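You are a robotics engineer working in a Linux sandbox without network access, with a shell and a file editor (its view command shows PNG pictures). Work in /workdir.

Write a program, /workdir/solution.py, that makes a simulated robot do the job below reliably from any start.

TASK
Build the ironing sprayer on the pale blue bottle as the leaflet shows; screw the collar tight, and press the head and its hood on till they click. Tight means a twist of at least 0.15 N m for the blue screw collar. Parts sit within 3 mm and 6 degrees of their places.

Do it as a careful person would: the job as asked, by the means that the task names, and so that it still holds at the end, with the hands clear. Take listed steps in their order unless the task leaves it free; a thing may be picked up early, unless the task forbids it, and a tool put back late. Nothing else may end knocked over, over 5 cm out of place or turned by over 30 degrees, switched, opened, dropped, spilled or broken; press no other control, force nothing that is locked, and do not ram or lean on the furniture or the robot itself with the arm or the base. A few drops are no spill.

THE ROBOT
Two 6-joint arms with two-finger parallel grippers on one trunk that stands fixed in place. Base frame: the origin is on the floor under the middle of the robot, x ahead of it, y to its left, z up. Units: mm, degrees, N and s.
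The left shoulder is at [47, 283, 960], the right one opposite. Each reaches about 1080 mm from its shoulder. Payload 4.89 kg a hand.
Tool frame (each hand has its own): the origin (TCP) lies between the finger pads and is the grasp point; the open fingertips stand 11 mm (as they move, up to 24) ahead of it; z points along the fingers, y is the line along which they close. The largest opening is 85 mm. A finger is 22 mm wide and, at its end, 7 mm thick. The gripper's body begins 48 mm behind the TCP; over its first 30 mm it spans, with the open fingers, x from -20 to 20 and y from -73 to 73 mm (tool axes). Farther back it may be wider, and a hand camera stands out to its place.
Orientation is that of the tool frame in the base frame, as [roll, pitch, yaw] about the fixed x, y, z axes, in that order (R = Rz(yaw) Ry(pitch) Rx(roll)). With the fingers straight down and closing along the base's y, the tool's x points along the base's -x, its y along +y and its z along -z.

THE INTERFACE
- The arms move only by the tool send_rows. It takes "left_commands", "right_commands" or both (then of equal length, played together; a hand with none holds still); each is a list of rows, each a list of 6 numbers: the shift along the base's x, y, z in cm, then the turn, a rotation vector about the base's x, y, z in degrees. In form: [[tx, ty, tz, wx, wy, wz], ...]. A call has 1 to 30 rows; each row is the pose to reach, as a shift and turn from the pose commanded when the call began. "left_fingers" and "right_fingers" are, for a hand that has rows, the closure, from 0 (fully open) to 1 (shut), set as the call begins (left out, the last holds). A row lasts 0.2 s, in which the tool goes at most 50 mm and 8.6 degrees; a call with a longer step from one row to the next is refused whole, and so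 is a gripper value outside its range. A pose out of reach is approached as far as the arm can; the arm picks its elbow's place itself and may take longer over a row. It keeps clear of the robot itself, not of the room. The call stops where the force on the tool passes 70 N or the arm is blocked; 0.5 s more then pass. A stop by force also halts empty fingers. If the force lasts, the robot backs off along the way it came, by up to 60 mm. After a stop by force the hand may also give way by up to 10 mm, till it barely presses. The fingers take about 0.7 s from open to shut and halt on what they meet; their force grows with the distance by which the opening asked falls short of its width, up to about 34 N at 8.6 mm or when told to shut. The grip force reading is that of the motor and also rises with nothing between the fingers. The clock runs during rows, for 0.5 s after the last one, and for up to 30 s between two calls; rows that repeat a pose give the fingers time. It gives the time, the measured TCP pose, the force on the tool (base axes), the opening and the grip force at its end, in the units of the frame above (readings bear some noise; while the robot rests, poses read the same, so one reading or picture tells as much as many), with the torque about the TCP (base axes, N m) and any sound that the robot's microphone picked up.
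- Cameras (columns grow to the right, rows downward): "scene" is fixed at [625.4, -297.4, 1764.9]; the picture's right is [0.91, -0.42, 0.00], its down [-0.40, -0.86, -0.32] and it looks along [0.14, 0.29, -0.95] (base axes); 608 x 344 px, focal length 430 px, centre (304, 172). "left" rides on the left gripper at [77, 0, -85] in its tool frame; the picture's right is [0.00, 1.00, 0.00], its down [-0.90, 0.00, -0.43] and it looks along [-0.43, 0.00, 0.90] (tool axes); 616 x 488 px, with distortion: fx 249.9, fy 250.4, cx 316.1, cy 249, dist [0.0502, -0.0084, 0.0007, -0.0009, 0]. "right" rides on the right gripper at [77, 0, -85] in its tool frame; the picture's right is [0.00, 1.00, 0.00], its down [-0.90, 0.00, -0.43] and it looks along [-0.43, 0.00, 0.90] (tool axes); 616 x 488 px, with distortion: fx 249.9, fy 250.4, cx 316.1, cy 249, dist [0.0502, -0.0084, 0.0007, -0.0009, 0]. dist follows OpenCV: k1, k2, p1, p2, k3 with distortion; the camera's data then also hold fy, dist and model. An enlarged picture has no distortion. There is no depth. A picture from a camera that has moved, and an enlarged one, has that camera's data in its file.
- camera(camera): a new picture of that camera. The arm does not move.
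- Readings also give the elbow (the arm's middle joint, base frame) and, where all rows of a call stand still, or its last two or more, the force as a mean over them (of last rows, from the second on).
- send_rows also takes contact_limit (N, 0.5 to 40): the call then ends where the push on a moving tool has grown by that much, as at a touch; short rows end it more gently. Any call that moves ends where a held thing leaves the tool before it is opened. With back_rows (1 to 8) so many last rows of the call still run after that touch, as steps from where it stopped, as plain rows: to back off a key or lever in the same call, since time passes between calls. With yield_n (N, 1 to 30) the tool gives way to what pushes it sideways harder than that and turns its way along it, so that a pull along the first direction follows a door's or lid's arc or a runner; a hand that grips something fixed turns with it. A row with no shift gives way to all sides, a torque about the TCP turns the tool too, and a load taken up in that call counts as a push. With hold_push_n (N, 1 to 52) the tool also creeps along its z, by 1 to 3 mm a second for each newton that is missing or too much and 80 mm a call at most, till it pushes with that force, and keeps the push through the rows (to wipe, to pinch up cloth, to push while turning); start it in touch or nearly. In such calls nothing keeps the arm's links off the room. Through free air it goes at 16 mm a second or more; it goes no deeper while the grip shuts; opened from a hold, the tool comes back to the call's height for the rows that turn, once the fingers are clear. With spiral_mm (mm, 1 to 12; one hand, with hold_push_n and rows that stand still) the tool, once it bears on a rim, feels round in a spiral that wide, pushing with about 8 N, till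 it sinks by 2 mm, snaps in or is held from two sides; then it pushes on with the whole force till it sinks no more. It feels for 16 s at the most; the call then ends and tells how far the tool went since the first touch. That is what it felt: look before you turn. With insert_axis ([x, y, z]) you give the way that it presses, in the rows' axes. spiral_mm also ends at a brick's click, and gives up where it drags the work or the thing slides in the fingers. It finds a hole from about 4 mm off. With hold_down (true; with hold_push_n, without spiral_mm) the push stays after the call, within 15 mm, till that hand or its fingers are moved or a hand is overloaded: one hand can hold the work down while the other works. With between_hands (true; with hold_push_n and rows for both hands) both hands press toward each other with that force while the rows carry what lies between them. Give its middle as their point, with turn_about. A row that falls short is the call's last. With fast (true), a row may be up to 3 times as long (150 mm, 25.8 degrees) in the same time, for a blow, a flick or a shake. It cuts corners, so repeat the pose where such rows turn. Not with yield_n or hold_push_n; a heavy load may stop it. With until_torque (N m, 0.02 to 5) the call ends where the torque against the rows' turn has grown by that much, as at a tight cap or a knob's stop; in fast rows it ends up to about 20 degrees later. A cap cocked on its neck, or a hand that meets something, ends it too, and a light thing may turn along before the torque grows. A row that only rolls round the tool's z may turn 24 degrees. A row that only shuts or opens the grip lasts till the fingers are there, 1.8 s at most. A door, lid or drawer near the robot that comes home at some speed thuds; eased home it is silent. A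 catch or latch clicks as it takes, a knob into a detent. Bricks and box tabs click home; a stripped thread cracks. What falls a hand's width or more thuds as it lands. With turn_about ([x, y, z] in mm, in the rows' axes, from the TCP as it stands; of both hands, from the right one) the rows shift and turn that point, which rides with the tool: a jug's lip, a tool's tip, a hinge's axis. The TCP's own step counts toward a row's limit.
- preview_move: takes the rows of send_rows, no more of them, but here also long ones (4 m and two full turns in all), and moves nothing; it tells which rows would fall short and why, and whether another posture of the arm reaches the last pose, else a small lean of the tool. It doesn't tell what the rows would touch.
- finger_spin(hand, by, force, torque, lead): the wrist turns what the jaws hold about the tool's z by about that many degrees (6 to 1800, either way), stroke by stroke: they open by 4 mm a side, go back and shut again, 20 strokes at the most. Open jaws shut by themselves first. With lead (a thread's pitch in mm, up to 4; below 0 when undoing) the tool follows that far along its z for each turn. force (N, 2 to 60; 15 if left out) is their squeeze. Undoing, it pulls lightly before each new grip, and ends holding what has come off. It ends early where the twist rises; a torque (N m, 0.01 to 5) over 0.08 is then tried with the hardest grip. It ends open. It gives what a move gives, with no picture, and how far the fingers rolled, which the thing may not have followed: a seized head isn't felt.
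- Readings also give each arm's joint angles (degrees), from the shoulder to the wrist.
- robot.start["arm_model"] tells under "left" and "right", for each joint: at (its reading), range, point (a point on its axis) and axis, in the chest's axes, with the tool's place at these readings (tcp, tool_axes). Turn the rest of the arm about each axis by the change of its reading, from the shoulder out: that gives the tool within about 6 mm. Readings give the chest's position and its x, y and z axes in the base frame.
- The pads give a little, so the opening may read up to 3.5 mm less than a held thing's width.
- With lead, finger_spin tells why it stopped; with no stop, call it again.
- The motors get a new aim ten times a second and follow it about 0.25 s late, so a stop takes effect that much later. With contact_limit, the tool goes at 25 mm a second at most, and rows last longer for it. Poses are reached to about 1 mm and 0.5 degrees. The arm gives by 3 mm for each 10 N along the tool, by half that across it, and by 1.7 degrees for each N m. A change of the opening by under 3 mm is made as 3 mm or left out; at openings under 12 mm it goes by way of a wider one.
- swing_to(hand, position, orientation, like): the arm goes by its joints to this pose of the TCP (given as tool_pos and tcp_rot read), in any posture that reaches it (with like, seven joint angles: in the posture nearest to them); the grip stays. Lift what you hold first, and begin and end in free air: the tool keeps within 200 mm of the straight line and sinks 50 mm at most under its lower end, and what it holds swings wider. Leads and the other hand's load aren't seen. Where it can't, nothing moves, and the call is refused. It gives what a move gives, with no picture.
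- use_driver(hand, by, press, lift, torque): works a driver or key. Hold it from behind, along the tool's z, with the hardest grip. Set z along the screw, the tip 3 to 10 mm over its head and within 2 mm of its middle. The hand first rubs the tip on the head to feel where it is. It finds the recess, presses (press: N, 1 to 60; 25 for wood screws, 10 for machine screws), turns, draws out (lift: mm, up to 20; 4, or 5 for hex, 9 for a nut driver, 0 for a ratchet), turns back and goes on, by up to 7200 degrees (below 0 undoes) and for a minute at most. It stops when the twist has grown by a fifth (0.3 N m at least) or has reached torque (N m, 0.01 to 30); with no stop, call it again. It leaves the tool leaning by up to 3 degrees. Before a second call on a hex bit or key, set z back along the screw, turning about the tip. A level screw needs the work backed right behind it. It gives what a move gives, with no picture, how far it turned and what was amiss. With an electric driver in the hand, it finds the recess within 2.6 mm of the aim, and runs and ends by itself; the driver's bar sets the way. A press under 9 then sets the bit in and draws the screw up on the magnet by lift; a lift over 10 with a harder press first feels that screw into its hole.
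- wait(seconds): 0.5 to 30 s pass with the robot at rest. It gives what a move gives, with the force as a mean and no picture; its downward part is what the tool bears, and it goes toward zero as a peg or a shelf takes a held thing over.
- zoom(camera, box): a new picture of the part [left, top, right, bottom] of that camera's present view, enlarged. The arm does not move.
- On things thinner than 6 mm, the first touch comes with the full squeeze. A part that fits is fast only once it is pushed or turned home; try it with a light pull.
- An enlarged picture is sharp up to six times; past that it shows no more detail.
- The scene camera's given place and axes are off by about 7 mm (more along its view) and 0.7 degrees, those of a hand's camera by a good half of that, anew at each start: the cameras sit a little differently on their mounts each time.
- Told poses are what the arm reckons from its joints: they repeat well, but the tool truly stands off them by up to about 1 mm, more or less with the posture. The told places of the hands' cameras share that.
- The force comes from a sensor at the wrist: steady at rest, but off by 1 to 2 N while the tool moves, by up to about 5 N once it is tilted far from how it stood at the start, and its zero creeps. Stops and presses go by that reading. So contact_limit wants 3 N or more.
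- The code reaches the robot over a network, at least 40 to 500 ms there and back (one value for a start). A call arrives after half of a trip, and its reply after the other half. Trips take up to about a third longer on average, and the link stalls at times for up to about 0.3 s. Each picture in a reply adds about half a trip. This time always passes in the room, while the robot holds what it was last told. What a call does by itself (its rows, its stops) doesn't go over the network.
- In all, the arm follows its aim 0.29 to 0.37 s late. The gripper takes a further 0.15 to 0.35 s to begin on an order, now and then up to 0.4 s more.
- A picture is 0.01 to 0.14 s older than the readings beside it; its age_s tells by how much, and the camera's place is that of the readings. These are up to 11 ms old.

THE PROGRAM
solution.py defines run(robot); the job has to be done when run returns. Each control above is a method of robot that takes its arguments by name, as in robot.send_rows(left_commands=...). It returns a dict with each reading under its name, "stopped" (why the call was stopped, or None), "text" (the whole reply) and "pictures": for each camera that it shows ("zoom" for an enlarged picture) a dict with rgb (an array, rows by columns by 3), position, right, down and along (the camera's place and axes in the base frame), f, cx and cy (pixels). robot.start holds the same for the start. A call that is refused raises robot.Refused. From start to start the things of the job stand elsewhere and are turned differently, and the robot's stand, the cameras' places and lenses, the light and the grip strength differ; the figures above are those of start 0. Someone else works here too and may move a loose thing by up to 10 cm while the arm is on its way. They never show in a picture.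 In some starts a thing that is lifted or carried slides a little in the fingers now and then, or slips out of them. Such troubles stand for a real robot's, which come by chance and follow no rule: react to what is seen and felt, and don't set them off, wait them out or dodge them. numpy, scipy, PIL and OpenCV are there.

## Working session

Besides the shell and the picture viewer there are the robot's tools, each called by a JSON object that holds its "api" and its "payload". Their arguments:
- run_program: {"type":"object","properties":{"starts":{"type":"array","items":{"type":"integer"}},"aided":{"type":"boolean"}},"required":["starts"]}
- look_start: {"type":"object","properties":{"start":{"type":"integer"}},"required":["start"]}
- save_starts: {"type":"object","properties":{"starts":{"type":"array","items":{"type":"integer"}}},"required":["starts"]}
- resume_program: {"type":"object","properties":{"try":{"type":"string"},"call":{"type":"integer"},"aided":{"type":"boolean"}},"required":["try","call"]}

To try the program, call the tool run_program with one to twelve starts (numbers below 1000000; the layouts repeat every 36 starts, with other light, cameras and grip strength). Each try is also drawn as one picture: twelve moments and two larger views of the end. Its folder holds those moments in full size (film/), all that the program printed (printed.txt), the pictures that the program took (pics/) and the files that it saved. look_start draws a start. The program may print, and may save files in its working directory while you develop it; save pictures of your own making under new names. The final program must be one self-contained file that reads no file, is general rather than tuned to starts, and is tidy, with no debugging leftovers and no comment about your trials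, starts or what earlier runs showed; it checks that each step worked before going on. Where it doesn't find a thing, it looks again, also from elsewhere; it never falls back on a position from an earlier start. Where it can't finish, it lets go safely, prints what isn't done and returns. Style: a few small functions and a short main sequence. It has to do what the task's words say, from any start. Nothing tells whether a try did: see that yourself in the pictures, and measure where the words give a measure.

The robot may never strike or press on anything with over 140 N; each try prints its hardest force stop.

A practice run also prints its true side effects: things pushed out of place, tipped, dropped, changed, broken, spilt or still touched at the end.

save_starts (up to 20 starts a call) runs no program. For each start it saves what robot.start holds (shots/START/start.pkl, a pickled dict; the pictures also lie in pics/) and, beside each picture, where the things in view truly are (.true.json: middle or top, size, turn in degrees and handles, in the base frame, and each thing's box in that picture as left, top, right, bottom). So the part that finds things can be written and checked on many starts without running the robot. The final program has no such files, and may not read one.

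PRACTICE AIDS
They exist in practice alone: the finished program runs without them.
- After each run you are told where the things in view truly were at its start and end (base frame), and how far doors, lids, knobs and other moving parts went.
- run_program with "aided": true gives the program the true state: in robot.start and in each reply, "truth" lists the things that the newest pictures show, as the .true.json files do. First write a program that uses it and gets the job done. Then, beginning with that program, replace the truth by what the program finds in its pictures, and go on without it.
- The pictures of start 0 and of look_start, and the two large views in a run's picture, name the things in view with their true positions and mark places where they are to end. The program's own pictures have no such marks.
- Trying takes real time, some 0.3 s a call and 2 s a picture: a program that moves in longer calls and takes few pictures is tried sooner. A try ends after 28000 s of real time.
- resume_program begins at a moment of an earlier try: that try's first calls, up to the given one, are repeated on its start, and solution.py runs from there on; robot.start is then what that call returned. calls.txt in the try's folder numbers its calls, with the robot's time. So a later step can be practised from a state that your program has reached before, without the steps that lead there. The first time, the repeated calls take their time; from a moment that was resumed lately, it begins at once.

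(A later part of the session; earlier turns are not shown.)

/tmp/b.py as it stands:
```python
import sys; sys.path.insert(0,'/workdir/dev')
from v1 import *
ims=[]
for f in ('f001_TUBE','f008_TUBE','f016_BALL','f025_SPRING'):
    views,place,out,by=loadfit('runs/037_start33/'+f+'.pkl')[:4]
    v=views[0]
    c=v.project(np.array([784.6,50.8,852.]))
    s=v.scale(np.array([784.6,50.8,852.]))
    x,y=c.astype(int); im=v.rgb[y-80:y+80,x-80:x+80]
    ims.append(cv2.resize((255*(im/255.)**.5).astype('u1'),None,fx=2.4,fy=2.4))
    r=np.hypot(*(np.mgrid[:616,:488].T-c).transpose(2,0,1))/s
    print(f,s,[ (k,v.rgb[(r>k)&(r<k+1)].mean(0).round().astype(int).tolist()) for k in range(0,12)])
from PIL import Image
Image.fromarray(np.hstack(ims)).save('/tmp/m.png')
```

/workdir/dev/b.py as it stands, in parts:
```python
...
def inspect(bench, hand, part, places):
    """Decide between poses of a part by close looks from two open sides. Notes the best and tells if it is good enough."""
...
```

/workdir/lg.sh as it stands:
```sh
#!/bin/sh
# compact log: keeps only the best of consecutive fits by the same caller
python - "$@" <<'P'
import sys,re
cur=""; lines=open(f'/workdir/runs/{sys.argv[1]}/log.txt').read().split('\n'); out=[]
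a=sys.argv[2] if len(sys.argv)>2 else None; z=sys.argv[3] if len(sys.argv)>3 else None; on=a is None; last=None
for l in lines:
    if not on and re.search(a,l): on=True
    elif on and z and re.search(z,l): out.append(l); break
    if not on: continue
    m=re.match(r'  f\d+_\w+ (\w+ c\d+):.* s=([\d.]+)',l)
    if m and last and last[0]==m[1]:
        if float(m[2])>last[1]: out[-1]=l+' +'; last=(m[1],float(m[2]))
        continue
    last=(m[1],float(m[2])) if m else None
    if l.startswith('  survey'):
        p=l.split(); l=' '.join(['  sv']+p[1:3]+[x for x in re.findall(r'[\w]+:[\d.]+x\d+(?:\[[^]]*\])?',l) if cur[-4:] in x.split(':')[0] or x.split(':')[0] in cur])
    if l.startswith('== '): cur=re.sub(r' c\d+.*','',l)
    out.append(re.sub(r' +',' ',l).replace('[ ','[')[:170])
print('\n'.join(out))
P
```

```bash
cd /workdir; grep -A30 Traceback runs/052_start110/log.txt | grep -v '^    ' | head -20 | cut -c1-150; for r in runs/052_*; do echo "## $r"; grep '^@@' $r/log.txt | cut -c1-130 | tail -n +2; grep 'slide_out' $r/trace.txt | cut -c1-170; sed -n '/DROP/,$p' $r/log.txt | grep -A12 DROP | grep '  T ' | head -1; done
```

```text
Traceback (most recent call last):
  File "solution.py", line 1631, in run
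  File "solution.py", line 1509, in run
  File "solution.py", line 1683, in work
  File "solution.py", line 1696, in succeeds
  File "solution.py", line 1648, in g
  File "solution.py", line 1588, in g
  File "solution.py", line 1426, in slide_on
  File "solution.py", line 1407, in bring_to_head
  File "solution.py", line 1127, in pick
  File "solution.py", line 1708, in find
  File "solution.py", line 900, in find
## runs/052_start110
@@ trouble stopped in row 5 (left hand): the held thing left the tool; the commanded pose is now the 
@@ OK put on the seal after 1 c94
@@ DROP trigger row 4/9 at [  -9.82 -107.2   209.47]
@@ trouble dropped on purpose
481 open_to<slide_out right n=2 [845.0, -117.0, 910.9] [-179.9, 12.0, -106.4] F=[0.8, -0.1, 0.7] T=[0.0, 0.13, 0.02] w=0.0 g=29.6
484 settle<slide_out right n=2 [856.9, -28.0, 809.7] [-179.8, 19.8, -79.9] F=[0.1, 0.6, 0.9] T=[-0.12, -0.01, 0.0] w=0.0 g=29.9
485 settle<slide_out right n=2 [857.3, -27.2, 809.6] [-179.8, 19.9, -79.9] F=[-0.1, 0.2, 0.6] T=[-0.04, -0.03, -0.01] w=0.0 g=29.4
487 move<slide_out right n=5 [856.8, -27.3, 838.2] [179.9, 20.1, -80.0] F=[0.3, 0.3, -0.1] T=[-0.03, 0.03, 0.0] w=0.0 g=30.1
   T blue trigger [860.0, -50.0, 770.0] -80.0 82 [757.0, 783.0]
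## runs/052_start111
@@ DROP spring row 2/7 at [-91.76 -59.95  81.3 ]
@@ trouble dropped on purpose
209 open_to<slide_out right n=2 [783.6, -24.9, 913.4] [179.9, 11.9, -97.9] F=[-0.9, -0.1, 0.5] T=[0.01, -0.14, -0.04] w=0.0 g=27.5
213 move<slide_out right n=20 [715.5, 36.9, 809.9] [180.0, 0.3, -80.2] F=[-0.6, -0.4, -0.3] T=[0.06, -0.1, 0.01] w=0.0 g=28.6
214 move<slide_out right n=5 [715.2, 36.6, 855.1] [180.0, 0.3, -80.2] F=[-0.2, -0.4, -0.3] T=[0.05, -0.03, -0.01] w=0.0 g=28.2
   T steel return spring [795.0, 40.0, 774.0] 127.0 0 [762.0, 786.0]
## runs/052_start112
@@ DROP trigger row 4/12 at [ -10.07 -107.51  210.1 ]
@@ trouble dropped on purpose
452 open_to<slide_out right n=2 [819.6, -23.7, 910.2] [-179.9, 12.0, -151.6] F=[-0.2, -1.2, 1.0] T=[0.18, -0.02, 0.04] w=0.0 g=25.5
455 settle<slide_out right n=2 [877.2, 18.4, 812.6] [179.9, 19.8, -100.0] F=[-0.9, -1.4, 0.8] T=[0.18, -0.12, 0.0] w=0.0 g=25.7
456 settle<slide_out right n=2 [877.6, 19.3, 812.6] [-179.9, 20.3, -100.0] F=[-0.8, -1.6, 1.2] T=[0.18, -0.13, 0.0] w=0.0 g=26.7
458 move<slide_out right n=20 [801.9, 18.5, 800.7] [180.0, 20.3, -100.0] F=[-0.9, -0.9, 0.0] T=[0.15, -0.14, -0.02] w=0.0 g=25.8
459 move<slide_out right n=5 [801.4, 18.9, 846.0] [-179.9, 20.3, -100.0] F=[-0.4, -1.1, 0.3] T=[0.15, -0.07, -0.02] w=0.0 g=25.7
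   T blue trigger [879.0, 8.0, 767.0] 68.0 99 [753.0, 781.0]
## runs/052_start113
@@ trouble the ball is not where it was seen
@@ DROP ball row 3/8 at [-14.92 119.56 122.06]
@@ trouble dropped on purpose
@@ trouble the ball was not found
@@ trouble the ball was not found
@@ FAILED put on the ball c269
@@ DROP trigger row 2/8 at [ -10.27 -106.64  142.31]
@@ trouble dropped on purpose
@@ OK slide on the trigger after 1 c636
   T steel valve ball [959.0, 120.0, 754.0] -91.0 13 [749.0, 759.0]
## runs/052_start116
@@ DROP head row 3/13 at [-118.61 -271.1   121.32]
@@ trouble dropped on purpose
@@ OK press on the head after 1 c448
@@ DROP trigger row 4/13 at [  -9.84 -107.52  209.78]
@@ trouble dropped on purpose
@@ trouble the trigger was not found
@@ trouble the trigger was not found
@@ trouble the trigger was not found
@@ FAILED slide on the trigger c666
@@ trouble the hood is not where it was seen
@@ OK press on the hood after 1 c833
   T white spray head [815.0, -209.0, 789.0] -91.0 0 [776.0, 803.0]
## runs/052_start117
@@ DROP ball row 3/9 at [-14.19 119.89 122.11]
@@ trouble dropped on purpose
170 open_to<slide_out left n=2 [819.9, 225.4, 900.9] [179.9, 11.8, -140.7] F=[0.0, 0.0, 0.4] T=[-0.02, -0.03, 0.03] w=0.0 g=31.6
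173 settle<slide_out left n=2 [869.2, 267.4, 808.0] [-179.9, -20.1, -99.7] F=[-0.4, -0.4, -0.2] T=[0.08, 0.05, 0.03] w=0.0 g=31.5
174 settle<slide_out left n=2 [869.4, 267.6, 807.0] [-179.9, -20.0, -100.2] F=[0.1, -0.2, -0.2] T=[0.04, 0.09, -0.01] w=0.0 g=31.1
176 move<slide_out left n=20 [797.3, 248.4, 796.1] [-179.9, -20.0, -100.2] F=[0.1, -0.2, -0.5] T=[0.02, 0.11, -0.03] w=0.0 g=31.6
177 move<slide_out left n=5 [797.0, 248.4, 840.7] [-179.9, -20.0, -100.2] F=[0.1, -0.3, -0.3] T=[0.06, 0.1, -0.01] w=0.0 g=31.5
   T steel valve ball [869.0, 269.0, 766.0] -74.0 130 [760.0, 773.0]
## runs/052_start118
@@ DROP ball row 2/8 at [-13.92 119.49  90.74]
@@ trouble dropped on purpose
@@ OK put on the ball after 1 c204
@@ DROP trigger row 2/8 at [  -9.75 -107.8   141.82]
@@ trouble dropped on purpose
@@ OK slide on the trigger after 1 c540
   T steel valve ball [820.0, 120.0, 782.0] -86.0 78 [776.0, 788.0]
## runs/052_start120
@@ DROP spring row 4/11 at [-53.67  62.29 126.83]
@@ trouble dropped on purpose
208 open_to<slide_out left n=2 [782.8, 164.0, 916.0] [-179.8, 11.9, -145.7] F=[0.4, 0.1, 0.1] T=[-0.04, 0.05, 0.0] w=0.0 g=28.6
211 settle<slide_out left n=2 [826.7, 219.3, 821.4] [179.6, -55.9, -79.7] F=[2.6, 0.2, -1.0] T=[-0.21, 0.19, -0.34] w=0.0 g=28.4
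212 settle<slide_out left n=2 [827.2, 220.0, 821.3] [-179.7, -56.2, -80.3] F=[2.4, -0.1, -0.7] T=[-0.15, 0.18, -0.3] w=0.0 g=28.3
214 move<slide_out left n=20 [751.7, 219.8, 808.9] [-179.7, -56.2, -80.2] F=[2.5, 0.2, -1.0] T=[-0.2, 0.19, -0.33] w=0.0 g=28.8
215 move<slide_out left n=5 [751.6, 219.8, 853.9] [-179.8, -56.2, -80.2] F=[2.5, 0.4, -1.3] T=[-0.26, 0.18, -0.34] w=0.0 g=28.4
   T steel return spring [834.0, 204.0, 774.0] 135.0 0 [762.0, 786.0]
## runs/052_start125
@@ DROP ball row 3/8 at [-16.1  119.94 121.94]
@@ trouble dropped on purpose
168 open_to<slide_out left n=2 [862.4, 123.1, 902.9] [-179.9, 11.8, -147.2] F=[-0.4, -0.9, 0.6] T=[0.07, -0.07, 0.04] w=0.0 g=30.0
172 move<slide_out left n=20 [844.3, 175.6, 796.8] [179.9, -19.8, -100.1] F=[0.8, -0.9, -0.5] T=[0.11, 0.15, -0.06] w=0.0 g=29.1
173 move<slide_out left n=5 [843.9, 175.4, 841.9] [179.9, -19.8, -100.1] F=[0.3, -1.0, -0.8] T=[0.11, 0.07, -0.07] w=0.0 g=30.0
   T steel valve ball [916.0, 158.0, 766.0] -46.0 87 [760.0, 773.0]
## runs/052_start127
@@ DROP trigger row 3/8 at [ -10.54 -107.77  176.2 ]
@@ trouble dropped on purpose
@@ OK slide on the trigger after 1 c532
@@ DROP nozzle row 4/12 at [ -11.03 -214.23  157.04]
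@@ trouble dropped on purpose
575 open_to<slide_out right n=2 [766.3, -134.8, 914.1] [-179.9, 11.8, -104.0] F=[0.3, 0.9, 1.1] T=[-0.12, 0.01, -0.01] w=0.0 g=22.9
579 settle<slide_out right n=2 [785.9, -83.5, 815.6] [-179.9, -55.9, 99.9] F=[-2.2, 6.3, 1.4] T=[-0.54, -0.35, -0.13] w=0.0 g=22.6
580 settle<slide_out right n=2 [784.9, -82.8, 814.5] [-179.9, -55.9, 99.9] F=[-2.1, 6.3, 1.9] T=[-0.59, -0.34, -0.11] w=0.0 g=22.5
582 move<slide_out right n=20 [711.2, -82.9, 803.6] [-179.9, -55.9, 99.9] F=[-1.5, 6.5, 1.5] T=[-0.55, -0.29, -0.06] w=0.0 g=22.1
583 move<slide_out right n=5 [710.7, -82.7, 848.4] [-179.9, -55.8, 99.9] F=[-2.1, 6.5, 0.7] T=[-0.5, -0.32, -0.11] w=0.0 g=22.4
   T blue trigger [777.0, 3.0, 770.0] -69.0 82 [757.0, 783.0]
## runs/052_start130
@@ trouble the collar is not where it was seen
@@ OK put on the collar after 1 c303
@@ DROP trigger row 2/8 at [ -10.04 -107.28  142.31]
@@ trouble dropped on purpose
462 open_to<slide_out right n=2 [719.4, 20.0, 906.6] [-180.0, 12.2, -147.6] F=[0.2, 2.2, 0.2] T=[-0.31, 0.03, -0.07] w=0.0 g=21.8
465 settle<slide_out right n=2 [787.3, 73.1, 811.2] [-179.9, 19.9, -99.7] F=[0.3, 0.5, 0.2] T=[-0.11, 0.08, 0.01] w=0.0 g=21.6
466 settle<slide_out right n=2 [787.3, 73.2, 811.2] [-179.9, 19.9, -99.7] F=[0.2, 0.7, -0.1] T=[-0.12, 0.08, 0.0] w=0.0 g=21.4
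468 move<slide_out right n=5 [786.5, 72.5, 838.7] [-179.9, 19.9, -99.7] F=[0.0, 0.7, -0.1] T=[-0.11, 0.04, -0.03] w=0.0 g=21.5
   T blue trigger [779.0, 51.0, 770.0] -108.0 82 [757.0, 783.0]
## runs/052_start137
@@ DROP spring row 2/13 at [-34.61 -52.73  80.37]
@@ trouble dropped on purpose
199 open_to<slide_out right n=2 [855.1, -116.1, 911.8] [179.9, 11.9, -106.0] F=[0.7, -0.3, 0.7] T=[0.03, 0.12, 0.02] w=0.0 g=21.9
203 settle<slide_out right n=2 [868.2, -47.7, 812.2] [179.9, -0.2, -0.1] F=[0.7, -1.5, 1.3] T=[0.19, 0.08, 0.01] w=0.0 g=20.8
204 settle<slide_out right n=2 [868.4, -47.7, 810.1] [-179.9, 0.2, -0.1] F=[0.1, -0.4, 0.3] T=[0.06, 0.03, 0.01] w=0.0 g=21.0
206 move<slide_out right n=20 [793.6, -46.5, 799.2] [-179.9, 0.2, 0.0] F=[0.6, 0.0, 0.4] T=[-0.01, 0.1, -0.01] w=0.0 g=21.2
207 move<slide_out right n=5 [793.2, -46.7, 844.2] [-179.9, 0.2, 0.0] F=[0.2, -0.4, 0.2] T=[0.06, 0.03, -0.01] w=0.0 g=21.3
   T steel return spring [877.0, -47.0, 768.0] -111.0 90 [760.0, 776.0]
```

```bash
cd /workdir; for s in 110 112 117 127 130 137; do n=$(grep -m1 'open_to<slide_out' runs/052_start$s/trace.txt | cut -d' ' -f1); awk -v n=$n '$1>n+2 && $1<n+9' runs/052_start$s/trace.txt | cut -c1-150 | tail -4; grep -A8 '== slide_out' runs/052_start$s/log.txt | grep '\[' | cut -c1-200; echo; done; ./lg.sh 052_start116 'DROP trigger' 'not found' | cut -c1-140
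```

```text
485 settle<slide_out right n=2 [857.3, -27.2, 809.6] [-179.8, 19.9, -79.9] F=[-0.1, 0.2, 0.6] T=[-0.04, -0.03, -0.01] w=0.0 g=29.4
486 move<glide right n=7 [857.2, -26.9, 793.3] [-179.8, 19.9, -79.9] F=[0.3, 0.3, 0.9] T=[-0.08, 0.03, 0.02] w=0.0 g=29.6
487 move<slide_out right n=5 [856.8, -27.3, 838.2] [179.9, 20.1, -80.0] F=[0.3, 0.3, -0.1] T=[-0.03, 0.03, 0.0] w=0.0 g=30.1
488 move<travel right n=22 [762.7, -139.2, 1068.7] [180.0, 10.0, -179.9] F=[1.4, -0.2, 0.3] T=[0.05, 0.2, 0.0] w=0.0 g=29.6

457 move<glide right n=7 [876.9, 18.9, 801.0] [180.0, 20.3, -100.0] F=[-0.5, -0.8, 1.3] T=[0.13, -0.05, -0.01] w=0.0 g=22.1
458 move<slide_out right n=20 [801.9, 18.5, 800.7] [180.0, 20.3, -100.0] F=[-0.9, -0.9, 0.0] T=[0.15, -0.14, -0.02] w=0.0 g=25.8
459 move<slide_out right n=5 [801.4, 18.9, 846.0] [-179.9, 20.3, -100.0] F=[-0.4, -1.1, 0.3] T=[0.15, -0.07, -0.02] w=0.0 g=25.7
460 move<travel right n=19 [763.8, -84.8, 1071.1] [-179.8, 10.1, -180.0] F=[-0.2, -0.4, 1.0] T=[0.07, -0.03, 0.01] w=0.0 g=25.7
  [457 send_rows t=904.0] stopped in row 7 (right hand): contact

175 move<glide left n=7 [869.6, 267.5, 795.8] [-179.9, -20.0, -100.2] F=[0.1, 0.0, 0.9] T=[0.01, 0.11, -0.01] w=0.0 g=31.3
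176 move<slide_out left n=20 [797.3, 248.4, 796.1] [-179.9, -20.0, -100.2] F=[0.1, -0.2, -0.5] T=[0.02, 0.11, -0.03] w=0.0 g=31.6
177 move<slide_out left n=5 [797.0, 248.4, 840.7] [-179.9, -20.0, -100.2] F=[0.1, -0.3, -0.3] T=[0.06, 0.1, -0.01] w=0.0 g=31.5
178 move<travel left n=20 [713.3, 332.0, 1062.4] [-180.0, 10.1, 180.0] F=[-0.2, -0.4, -0.2] T=[0.06, -0.01, 0.03] w=0.0 g=31.2
  [175 send_rows t=344.9] stopped in row 7 (left hand): contact

580 settle<slide_out right n=2 [784.9, -82.8, 814.5] [-179.9, -55.9, 99.9] F=[-2.1, 6.3, 1.9] T=[-0.59, -0.34, -0.11] w=0.0 g=22.5
581 move<glide right n=7 [785.7, -83.1, 803.5] [-179.9, -55.9, 99.9] F=[-1.9, 6.7, 2.4] T=[-0.59, -0.33, -0.12] w=0.0 g=17.8
582 move<slide_out right n=20 [711.2, -82.9, 803.6] [-179.9, -55.9, 99.9] F=[-1.5, 6.5, 1.5] T=[-0.55, -0.29, -0.06] w=0.0 g=22.1
583 move<slide_out right n=5 [710.7, -82.7, 848.4] [-179.9, -55.8, 99.9] F=[-2.1, 6.5, 0.7] T=[-0.5, -0.32, -0.11] w=0.0 g=22.4
  [581 send_rows t=1125.9] stopped in row 7 (right hand): contact

466 settle<slide_out right n=2 [787.3, 73.2, 811.2] [-179.9, 19.9, -99.7] F=[0.2, 0.7, -0.1] T=[-0.12, 0.08, 0.0] w=0.0 g=21.4
467 move<glide right n=7 [786.9, 72.9, 793.9] [-179.9, 19.9, -99.7] F=[-0.5, 0.6, 0.8] T=[-0.14, -0.01, -0.03] w=0.0 g=16.2
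468 move<slide_out right n=5 [786.5, 72.5, 838.7] [-179.9, 19.9, -99.7] F=[0.0, 0.7, -0.1] T=[-0.11, 0.04, -0.03] w=0.0 g=21.5
469 move<travel right n=19 [663.5, -28.6, 1064.1] [179.6, 10.2, 179.4] F=[0.7, 2.9, 0.0] T=[-0.4, 0.1, -0.1] w=0.0 g=21.1

204 settle<slide_out right n=2 [868.4, -47.7, 810.1] [-179.9, 0.2, -0.1] F=[0.1, -0.4, 0.3] T=[0.06, 0.03, 0.01] w=0.0 g=21.0
205 move<glide right n=7 [868.9, -46.6, 799.5] [-179.9, 0.2, 0.0] F=[0.2, 0.1, 1.4] T=[-0.05, 0.04, 0.01] w=0.0 g=15.8
206 move<slide_out right n=20 [793.6, -46.5, 799.2] [-179.9, 0.2, 0.0] F=[0.6, 0.0, 0.4] T=[-0.01, 0.1, -0.01] w=0.0 g=21.2
207 move<slide_out right n=5 [793.2, -46.7, 844.2] [-179.9, 0.2, 0.0] F=[0.2, -0.4, 0.2] T=[0.06, 0.03, -0.01] w=0.0 g=21.3
  [205 send_rows t=413.9] stopped in row 6 (right hand): contact

@@ DROP trigger row 4/13 at [-9.84 -107.52 209.78]
 [474 send_rows t=907.4] heard: thud
 T blue trigger [966.0, -82.0, 770.0] -126.0 89 [761.0, 778.0]
!! slide_on c478: dropped on purpose
@@ trouble dropped on purpose
== stand_back c478 1021s
== slide_on trigger c485 1027s
 heading 41.0
 sv 14 right trigger:0.59x1[38, -148]
 inspect trigger n=1 [976.63 -98.67 770.76] up=[-0.01 -0. -1. ] yaw=8 s=0.00
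 T blue trigger [966.0, -82.0, 770.0] -126.0 89 [761.0, 778.0]
 sv 15 left
 sv 16 right trigger:0.58x1[38, -148]
 inspect trigger n=1 [976.2 -98.69 770.81] up=[-0.01 -0.01 -1. ] yaw=9 s=0.00
 T blue trigger [966.0, -82.0, 770.0] -126.0 89 [761.0, 778.0]
 sv 17 left
 sv 18 right trigger:0.58x2[53, -152]
 inspect trigger n=2 [986.43 -101.33 770.6 ] up=[-0.03 -1. -0.01] yaw=-28 s=0.00
 T blue trigger [966.0, -82.0, 770.0] -126.0 89 [761.0, 778.0]
 sv 19 left
 sv 20 right
 sv 21 left
 sv 22 right trigger:0.57x1[38, -148]
 inspect trigger n=1 [976.9 -99.05 769.99] up=[-0.02 -0. -1. ] yaw=1 s=0.00
 T blue trigger [966.0, -82.0, 770.0] -126.0 89 [761.0, 778.0]
 sv 23 left
== find_on_bottle trigger c530 1182s
 HEAD c536 [0.2 -0.33 0.7 ] nod=1.9 roll=-0.4 yaw=41.0 slack {} [0.86, 0.86, 0.86]
 f079_TRIGGER find_on_bottle c538: [945.68 57.39 930.85] d=[-5.9 -6.46 -0.32] up=[-8.97 -7.66] yaw=41.6 s=0.42
!! find_on_bottle c538: the trigger was not found
```

```bash
cd /workdir; R=runs/052_start116; ls $R/*inspect.jpg | head -8; python - <<'E'
from PIL import Image
import glob
R='/workdir/runs/052_start116/'
fs=sorted(glob.glob(R+'f07*inspect.jpg'))
im=Image.new('RGB',(1848,976))
for k,f in enumerate(['survey14.jpg','survey18.jpg']): im.paste(Image.open(R+f),(0,488*k))
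for k,f in enumerate([fs[0],fs[2]]): im.paste(Image.open(f),(616,488*k))
im.resize((1386,732)).save('/tmp/m.png')
E
```

```text
runs/052_start116/f005_inspect.jpg
runs/052_start116/f068_inspect.jpg
runs/052_start116/f074_inspect.jpg
runs/052_start116/f075_inspect.jpg
runs/052_start116/f076_inspect.jpg
runs/052_start116/f077_inspect.jpg
runs/052_start116/f080_inspect.jpg
runs/052_start116/f081_inspect.jpg
```

View /tmp/m.png

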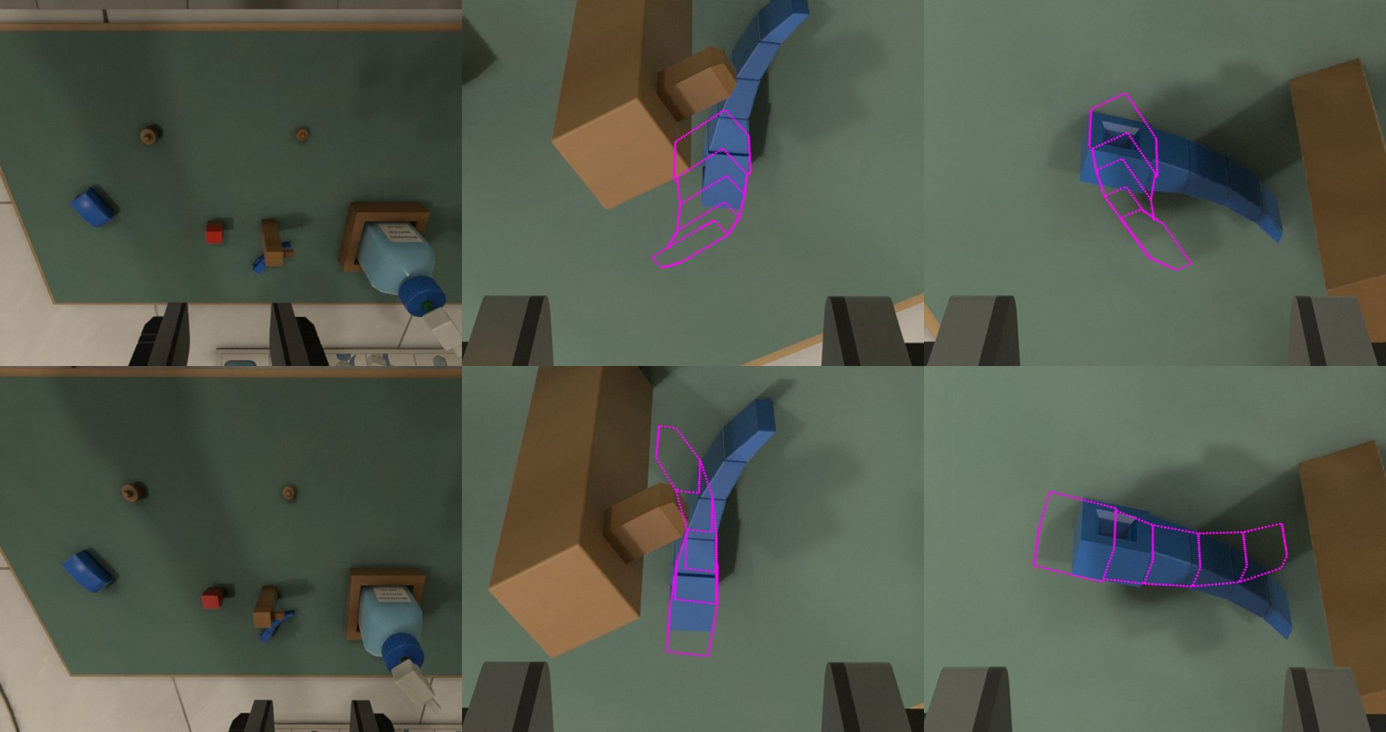

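```bash
cd /workdir; ls; wc -l dev/a.py dev/b.py dev/dbg.py; cat mk.sh res.sh lg.sh
```

```text
__pycache__
dev
lay.py
lg.sh
mk.sh
pics
res.sh
runs
shots
solution.py
start0
  373 dev/a.py
 1154 dev/b.py
  133 dev/dbg.py
 1660 total
#!/bin/sh
cd /workdir && cat dev/a.py dev/b.py dev/dbg.py "$@" > solution.py && cat dev/a.py dev/b.py > dev/main.py && python -m py_compile solution.py
#!/bin/sh
# res.sh run call extra.py : solution that resumes with the state saved last before that call
cd /workdir
f=$(ls runs/$1/state*.txt | awk -v c=$2 '{n=substr($0,length($0)-7,4)+0; if(n<=c) l=$0} END{print l}')
{ echo; echo "STATE=$(cat $f)"; echo "OFFSET[0]=$2"; echo "def _run(robot): go_on(restore(robot,STATE))"; cat $3; } > /tmp/extra.py
./mk.sh /tmp/extra.py && echo $f
#!/bin/sh
# compact log: keeps only the best of consecutive fits by the same caller
python - "$@" <<'P'
import sys,re
cur=""; lines=open(f'/workdir/runs/{sys.argv[1]}/log.txt').read().split('\n'); out=[]
a=sys.argv[2] if len(sys.argv)>2 else None; z=sys.argv[3] if len(sys.argv)>3 else None; on=a is None; last=None
for l in lines:
    if not on and re.search(a,l): on=True
    elif on and z and re.search(z,l): out.append(l); break
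    if not on: continue
    m=re.match(r'  f\d+_\w+ (\w+ c\d+):.* s=([\d.]+)',l)
    if m and last and last[0]==m[1]:
        if float(m[2])>last[1]: out[-1]=l+' +'; last=(m[1],float(m[2]))
        continue
    last=(m[1],float(m[2])) if m else None
    if l.startswith('  survey'):
        p=l.split(); l=' '.join(['  sv']+p[1:3]+[x for x in re.findall(r'[\w]+:[\d.]+x\d+(?:\[[^]]*\])?',l) if cur[-4:] in x.split(':')[0] or x.split(':')[0] in cur])
    if l.startswith('== '): cur=re.sub(r' c\d+.*','',l)
    out.append(re.sub(r' +',' ',l).replace('[ ','[')[:170])
print('\n'.join(out))
P
```

```bash
cd /workdir; cat dev/a.py
```

```text
"""Build the ironing sprayer. Lengths are in mm, angles in degrees, poses are 4 x 4 matrices."""
from collections import Counter, namedtuple
from functools import lru_cache
from itertools import cycle, product

import cv2
import numpy as np
from scipy.ndimage import map_coordinates, maximum_filter1d
from scipy.optimize import least_squares
from scipy.spatial import ConvexHull
from scipy.spatial.transform import Rotation


class Trouble(Exception):
    """A step did not come out as it should."""


class InPlace(Exception):
    """A part that was looked for is in its place already."""


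# ---------------------------------------------------------------- poses

def pose(position=(0, 0, 0), rotation=None):
    result = np.eye(4)
    result[:3, 3] = position
    if rotation is not None:
        result[:3, :3] = rotation
    return result


def turn(vector):
    return Rotation.from_rotvec(vector, degrees=True).as_matrix()


def turn_vector(rotation):
    return Rotation.from_matrix(rotation).as_rotvec(degrees=True)


def spin(yaw):
    return turn([0, 0, yaw])


def tipped(pitch, roll=0.0):
    return pose(rotation=turn([roll, pitch, 0]))


def attitude(yaw, lean=0.0):
    """Fingers down; a positive lean swings the camera up over the fingertips."""
    return spin(yaw) @ turn([0, lean, 0]) @ np.diag([-1.0, 1.0, -1.0])


def apply(frame, points):
    return np.asarray(points, float) @ frame[:3, :3].T + frame[:3, 3]


def shifted(frame, shift):
    return pose(frame[:3, 3] + shift, frame[:3, :3])


def raised(frame, height):
    return shifted(frame, [0, 0, height])


def nudged(frame, change):
    """The frame shifted by change[:3] and turned about its origin by change[3:]."""
    return pose(frame[:3, 3] + change[:3], turn(change[3:]) @ frame[:3, :3])


def wrap(angle):
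    return (angle + 180) % 360 - 180


def heading(vector):
    return np.degrees(np.arctan2(vector[1], vector[0]))


def tilt(frame):
    return np.degrees(np.arccos(np.clip(frame[2, 2], -1, 1)))


inv = np.linalg.inv
norm = np.linalg.norm


# ---------------------------------------------------------------- shapes

def line(start, end, spacing=0.8):
    start, end = np.array(start, float), np.array(end, float)
    count = int(np.clip(norm(end - start) / spacing, 2, 40))
    points = start + np.outer((np.arange(count) + 0.5) / count, end - start)
    return np.c_[points, np.tile((end - start) / norm(end - start), (count, 1))]


def ring(radius, height):
    a = np.linspace(0, 2 * np.pi, int(30 + 4 * radius), endpoint=False)
    return np.c_[radius * np.cos(a), radius * np.sin(a), height + 0 * a, -np.sin(a), np.cos(a), 0 * a]


class Lathe:
    """A round body: rows of (height, inner radius, outer radius), and its edges worth fitting."""

    def __init__(self, rows, rings, walls=()):
        self.rows, self.walls = np.array(rows, float), walls
        self.rings = [ring(*each) for each in rings]

    def edges(self, eye):
        sides = []
        for radius, low, high in self.walls:
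            if norm(eye[:2]) > max(3 * radius, 0.3 * abs(eye[2])):
                for sign in (1, -1):
                    x, y, _ = spin(heading(eye) + sign * np.degrees(np.arccos(radius / norm(eye[:2]))))[:, 0] * radius
                    sides.append(line([x, y, low], [x, y, high]))
        return np.vstack(self.rings + sides)

    def holds(self, points):
        radius, z = norm(points[..., :2], axis=-1), points[..., 2]
        heights, inner, outer = self.rows.T
        return ((z > heights[0]) & (z < heights[-1] - 0.1)
                & (radius > np.interp(z, heights, inner) + 0.1) & (radius < np.interp(z, heights, outer) - 0.1))


class Ball:
    def __init__(self, radius):
        self.radius = radius

    def edges(self, eye):
        facing = Rotation.align_vectors([eye - [0, 0, self.radius]], [[0, 0, 1]])[0].as_matrix()
        outline = ring(self.radius, 0)
        return np.c_[outline[:, :3] @ facing.T + [0, 0, self.radius], outline[:, 3:] @ facing.T]

    def holds(self, points):
        return norm(points - [0, 0, self.radius], axis=-1) < self.radius - 0.2


class Hull:
    """A convex body along x: rows of (x, bottom, top, half width), grown all round by its edges' radius."""

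    def __init__(self, rows, radius=0.0):
        corners = np.array([[x, side * half, z] for x, low, high, half in rows for side in (1, -1) for z in (low, high)])
        rounding = np.array([turn([0, up, 0])[:, 0] @ spin(yaw) for up in range(-90, 91, 30) for yaw in range(0, 360, 30)])
        hull = ConvexHull((corners[:, None] + radius * rounding).reshape(-1, 3) if radius else corners)
        self.faces, self.low, self.high = np.unique(hull.equations.round(6), axis=0), hull.min_bound, hull.max_bound
        ridges = [(hull.points[np.delete(hull.simplices[face], k)], hull.equations[[face, beside]])
                  for face, others in enumerate(hull.neighbors) for k, beside in enumerate(others) if face < beside]
        self.ridges = [(line(*ends), faces) for ends, faces in ridges if norm(ends[0] - ends[1]) > 2.5]

    def edges(self, eye):
        return np.vstack([points for points, faces in self.ridges if np.prod(faces @ [*eye, 1]) < 0])

    def holds(self, points):
        inside = ((points > self.low) & (points < self.high)).all(axis=-1)
        near = points[inside]
        inside[inside] = np.all([near @ face[:3] + face[3] < -0.1 for face in self.faces], axis=0)
        return inside


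class Marks:
    """Lines on a body's flat face, which looks along z."""

    def __init__(self, *lines):
        self.lines = np.vstack(lines)

    def edges(self, eye):
        return self.lines if eye[2] > 0.2 * norm(eye) else self.lines[:0]

    def holds(self, points):
        return np.zeros(points.shape[:-1], bool)


class Group:
    """Shapes fixed to each other, each with its pose in the group."""

    def __init__(self, *members):
        self.members = [member if isinstance(member, tuple) else (member, pose()) for member in members]

    def edges(self, eye):
        found = [(shape.edges(apply(inv(place), eye)), place) for shape, place in self.members]
        return np.vstack([np.c_[apply(place, e[:, :3]), e[:, 3:] @ place[:3, :3].T] for e, place in found])

    def holds(self, points):
        return np.any([shape.holds(apply(inv(place), points)) for shape, place in self.members], axis=0)


def block(x0, x1, half, z0, z1, radius=0.0):
    return Hull([(x, z0 + radius, z1 - radius, half - radius) for x in (x0 + radius, x1 - radius)], radius)


def slot(mouth, end, half, z):
    """The three sides of an opening in a flat face."""
    corners = [(mouth, half, z), (end, half, z), (end, -half, z), (mouth, -half, z)]
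    return Marks(*[line(*ends) for ends in zip(corners, corners[1:])])


NECK = Lathe([(-22, 11.5, 13.85), (0, 11.5, 13.85)], [(11.5, 0), (13.85, 0)])
SEAL = Lathe([(0, 9.3, 11.2), (6, 9.3, 11.2), (6.1, 9.3, 13.9), (8, 9.3, 13.9), (8.5, 9.8, 13.9), (9, 10.3, 13.4)],
             [(13.9, 8.5), (13.9, 6.3), (10.3, 9), (11.2, 0), (9.3, 0)], [(11.2, 0, 6)])
BARREL = Lathe([(0, 3.4, 8.5), (3, 7, 9), (49, 7, 9), (49.1, 7, 13.9), (50.8, 7, 13.9), (51.5, 7.7, 13.9), (52, 8.2, 13.4)],
               [(13.9, 51.5), (13.9, 49.4), (8.2, 52), (7, 50.8), (8.5, 0)], [(9, 4, 48)])
TUBE = Lathe([(0, -1, 2.9), (72.4, -1, 2.9), (73.2, -1, 6.55), (78, 3, 6.55), (79.4, 4, 6.55), (80, 4.5, 6)],
             [(6.55, 79.4), (6.55, 73.3), (4.5, 80), (3.05, 78)], [(2.9, 3, 72), (6.55, 73.5, 79)])
BALL = Ball(4.3)
SPRING = Lathe([(0, 5.3, 6.3), (24, 5.3, 6.3)], [(6.3, 23.3), (5.3, 0.7), (6.3, 0.5)], [(6.3, 0, 24)])
PISTON = Lathe([(0, -1, 5.5), (2, -1, 6.7), (9, -1, 6.7), (9.1, -1, 3.6), (43, -1, 3.6), (46, -1, 2.3)],
               [(6.7, 8.8), (6.7, 2), (2.3, 46), (3.6, 43)], [(3.6, 9, 43), (6.7, 2, 9)])
BUSH = Lathe([(0, 3.9, 6.6), (5, 3.9, 6.6), (5.1, 3.9, 13.9), (7.5, 3.9, 13.9), (8, 4.1, 13.4)],
             [(13.9, 7.5), (13.9, 5.2), (4, 7.9), (6.6, 0.3), (3.9, 0)], [(6.6, 1, 5)])
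COLLAR = Lathe([(0, 15.8, 17.9), (1.5, 14.3, 17.9), (18.5, 14.3, 17.9), (18.6, 4.9, 17.5), (21, 4.9, 17.5), (21.5, 4.9, 17)],
               [(17.5, 21), (4.9, 21.5), (17.8, 0), (14.3, 1.5), (14.3, 18.5)], [(17.9, 0, 18)])
NOSE = Hull([(16, 14.5, 21.5, 3.5), (39.7, 14.5, 21.5, 3.5), (41.8, 15.5, 20.5, 2.5)])
HEAD = Group(block(-20, 16, 9, 9, 27, 2), NOSE, Lathe([(0, -1, 9), (9, -1, 9)], [(9, 0.4)], [(9, 0.5, 8.5)]))
BLADE = [(8, -4.8, 5, 7), (17.5, -3.4, 3.6, 7), (28.5, -1, 4.6, 6.8), (38.5, 3.2, 8.2, 6.6), (46.3, 9.7, 13.4, 6.4)]
TRIGGER = Group(block(-5, 5, 8, -8, 8), *[(Hull(rows), tipped(90)) for rows in zip(BLADE, BLADE[1:])])
SOCKET = Marks(*[line(spin(yaw) @ [half, -half, 0], spin(yaw) @ [half, half, 0], 0.5) for yaw in range(0, 360, 90) for half in (3.7, 4.85)])
SEAMS = [(Marks(line([16.6, -7.5, 8], [16.6, 7.5, 8], 0.5)), tipped(0, roll)) for roll in range(0, 360, 90)]
NOZZLE = Group(block(0, 18.8, 8, -8, 8), (SOCKET, tipped(-90)), (Marks(ring(3.6, 19.3)), tipped(90)), *SEAMS)
HOOD = Group(Hull([(-19.5, 6.6, 15.4, 10.5), (-16.1, 2, 19.8, 10.5), (0.6, 2, 21.6, 10.5), (17.6, 2, 19.7, 10.5)], 2),
             (slot(-18, 16, 9.35, 0), tipped(180)), (slot(-1, -18.3, 9.35, 19.6), tipped(90)))


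# ---------------------------------------------------------------- seeing

CAMERA = pose([76.7, 0, -84.8], np.array([[0, 1, 0], [-0.9039, 0, -0.4278], [-0.4278, 0, 0.9039]]).T)


def fingertip(width):
    """How far the fingertips stand ahead of the TCP at this opening."""
    return np.sqrt(57.5 ** 2 - (width / 2 - 5.5) ** 2) - 33


def finger_shape(width):
    """The fingers and their links, as far as they hide things from a camera (tool frame)."""
    tip = fingertip(width)
    boxes = [(11.3, -0.3, 7.5, tip - 38, tip + 0.3), (8, 7, 14, tip - 38, tip - 3), (20, -3, 30, tip - 90, tip - 33),
             (20, -width / 2, 0, -90, -48)]
    return Group(*[(block(-x, x, (far - near) / 2, low, high), pose([0, side * (width + near + far) / 2, 0]))
                   for x, near, far, low, high in boxes for side in (1, -1)])


class View:
    """An enlarged (so undistorted) picture with the pose of its camera."""

    def __init__(self, picture, tool, camera, screens):
        self.rgb, self.tool, self.camera, self.screens = picture["rgb"], tool, camera, screens
        self.focal, self.centre = picture["f"], np.array([picture["cx"], picture["cy"]]) - 0.5
        self.image = cv2.GaussianBlur(np.log(self.rgb + np.float32(20)), (0, 0), 1.3)
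        self.slope = np.stack(np.gradient(self.image, axis=(1, 0)), axis=-1)
        self.grain = max(float(np.median(norm(self.slope[::4, ::4, :, 0], axis=-1))), 0.002)

    @property
    def eye(self):
        return self.camera[:3, 3]

    def project(self, points):
        seen = apply(inv(self.camera), points)
        return self.centre + self.focal * seen[..., :2] / seen[..., 2:]

    def point(self, pixel, height):
        """Where the ray through a pixel meets the level plane at this height."""
        pixel = (np.asarray(pixel, float) - self.centre) / self.focal
        ray = np.concatenate([pixel, np.ones_like(pixel[..., :1])], axis=-1) @ self.camera[:3, :3].T
        return self.eye + ray * (height - self.eye[2]) / ray[..., 2:]

    def scale(self, point):
        return self.focal / apply(inv(self.camera), point)[2]

    def outline(self, shape, place, screens=()):
        """The shape's unhidden edge points (its own frame), their pixels and their normals in the picture."""
        edges = shape.edges(apply(inv(place), self.eye))
        points = apply(place, edges[:, :3])
        toward = (self.eye - points) / norm(self.eye - points, axis=1, keepdims=True)
        rays = points[:, None] + toward[:, None] * np.geomspace(0.5, 90, 45)[:, None]
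        keep = np.ones(len(points), bool)
        for body, where in [(shape, place), *self.screens, *screens]:
            keep &= ~body.holds(apply(inv(where), rays)).any(axis=1)
        pixels = self.project(points)
        along = self.project(points + 0.01 * edges[:, 3:] @ place[:3, :3].T) - pixels
        keep &= norm(along, axis=1) > 0.002 * self.scale(place[:3, 3])
        normals = along[:, ::-1] * [1, -1] / (norm(along, axis=1, keepdims=True) + 1e-12)
        return edges[keep, :3], pixels[keep], normals[keep]

    def support(self, pixels, normals, shifts):
        """For each shift of an outline: how much of it then lies on edges of the picture."""
        codes, back = np.unique(np.rint(shifts / 2) @ [1, 1j], return_inverse=True)
        every = len(pixels) // 150 + 1
        spots = np.rint(pixels[::every] + 2 * np.c_[codes.real, codes.imag][:, None]).astype(int)
        spots = np.clip(spots, 0, np.array(self.rgb.shape[1::-1]) - 1)
        across = norm(np.einsum("spck,pk->spc", self.slope[spots[..., 1], spots[..., 0]], normals[::every]), axis=-1)
        return every * (across / (across + 8 * self.grain)).sum(axis=1)[back]

    def nearest_edges(self, pixels, normals, span):
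        """For each outline point: the offset of the clearest edge near it, and how far that edge stands out of the grain."""
        steps = np.arange(-np.ceil(span) - 1, np.ceil(span) + 1.1, 0.5)
        spots = pixels[:, None] + steps[:, None] * normals[:, None]
        colours = np.stack([map_coordinates(self.image[..., c], [spots[..., 1], spots[..., 0]], order=1, mode="nearest")
                            for c in range(3)], axis=-1)
        slope, steps = norm(colours[:, 2:] - colours[:, :-2], axis=-1), steps[1:-1]
        before, peak, after = slope[:, :-2], slope[:, 1:-1], slope[:, 2:]
        merit = (peak >= before) * (peak >= after) * peak * np.exp(-0.5 * (steps[1:-1] / span) ** 2)
        at = np.arange(len(pixels)), merit.argmax(axis=1)
        fine = 0.25 * (before - after)[at] / ((before - 2 * peak + after)[at] - 1e-9)
        return steps[1:-1][at[1]] + np.clip(fine, -0.5, 0.5), peak[at] / self.grain * (merit[at] > 0)

    def evidence(self, shape, place, screens):
        """The length of clear edges that a pose accounts for, less the length of its outline that lies on none."""
        _, pixels, normals = self.outline(shape, place, screens)
        _, contrast = self.nearest_edges(pixels, normals, 0.45 * self.scale(place[:3, 3]))
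        return np.sum(contrast / (contrast + 12) - 0.45)


def matches(shape, place, view, span, screens=()):
    """Edge points of the shape with the picture's edges that they belong to; span is in mm."""
    points, pixels, normals = view.outline(shape, place, screens)
    offsets, contrast = view.nearest_edges(pixels, normals, max(2.0, span * view.scale(place[:3, 3])))
    return points, pixels + offsets[:, None] * normals, normals, np.clip((contrast - 2) / 4, 0, 1)


def misfit(place, view, match):
    points, found, normals, trust = match
    return ((view.project(apply(place, points)) - found) * normals).sum(axis=1) * trust


def best_shift(shape, views, place, ranges, screens):
    """The shift, within the columns of `ranges` either way, that lays the shape best on the pictures' edges."""
    step = 2.5 / max(view.scale(place[:3, 3]) for view in views)
    counts = np.minimum(norm(ranges, axis=0) // step, 40)
    grid = np.stack(np.meshgrid(*[np.arange(-n, n + 1) / max(n, 1) for n in counts]), axis=-1).reshape(-1, 3)
    shifts, support = grid @ ranges.T, np.zeros(len(grid))
    for view in views:
        points, pixels, normals = view.outline(shape, place, screens)
        if len(points):
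            middle = apply(place, points.mean(axis=0))
            support += view.support(pixels, normals, view.project(middle + shifts) - view.project(middle))
    return shifts[np.argmax((support + 1) * (1 - 0.05 * norm(grid, axis=1) ** 2))]


def fit(shape, views, place, give, reach=0.0, screens=(), axes=np.eye(3)):
    """Fit a shape to one or two pictures. give: the doubt along and about the axes. Returns the pose and a score from 0 to 1.
    Two cameras never quite agree across their lines of sight; there the first one is believed."""
    basis = np.kron(np.eye(2), axes) * give
    if reach:
        place = shifted(place, best_shift(shape, views, place, basis[:3, :3] * reach / max(give[:3]), screens))
    basis = basis[:, np.flatnonzero(give)]
    skew = np.cross(views[0].eye - place[:3, 3], views[-1].eye - place[:3, 3])
    skew /= norm(skew) + 1
    values = np.zeros(basis.shape[1] + 1)

    def places(v):
        return [nudged(shifted(place, k * v[-1] * skew), basis @ v[:-1]) for k in range(len(views))]

    for span in (0.9, 0.5, 0.3, 0.2):
        found = [matches(shape, each, view, span, screens) for each, view in zip(places(values), views)]

        def residuals(v):
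            errors = np.concatenate([misfit(*each) for each in zip(places(v), views, found)])
            return np.r_[errors / (1 + (errors / (5 * span)) ** 2) ** 0.4, 3 * v]

        values = least_squares(residuals, values, method="lm", max_nfev=60).x
    good = [match[3] * (abs(misfit(each, view, match)) < max(1.2, 0.25 * view.scale(place[:3, 3])))
            for each, view, match in zip(places(values), views, found)]
    return places(values)[0], float(sum(map(np.sum, good)) / max(sum(map(len, good)), 20))


def best_fit(fits, enough):
    """The best of some (pose, score) pairs; none are drawn after one that is good enough."""
    tried = []
    for each in fits:
        tried.append(each)
        if each[1] > enough:
            break
    return max(tried, key=lambda each: each[1], default=(None, 0))
```

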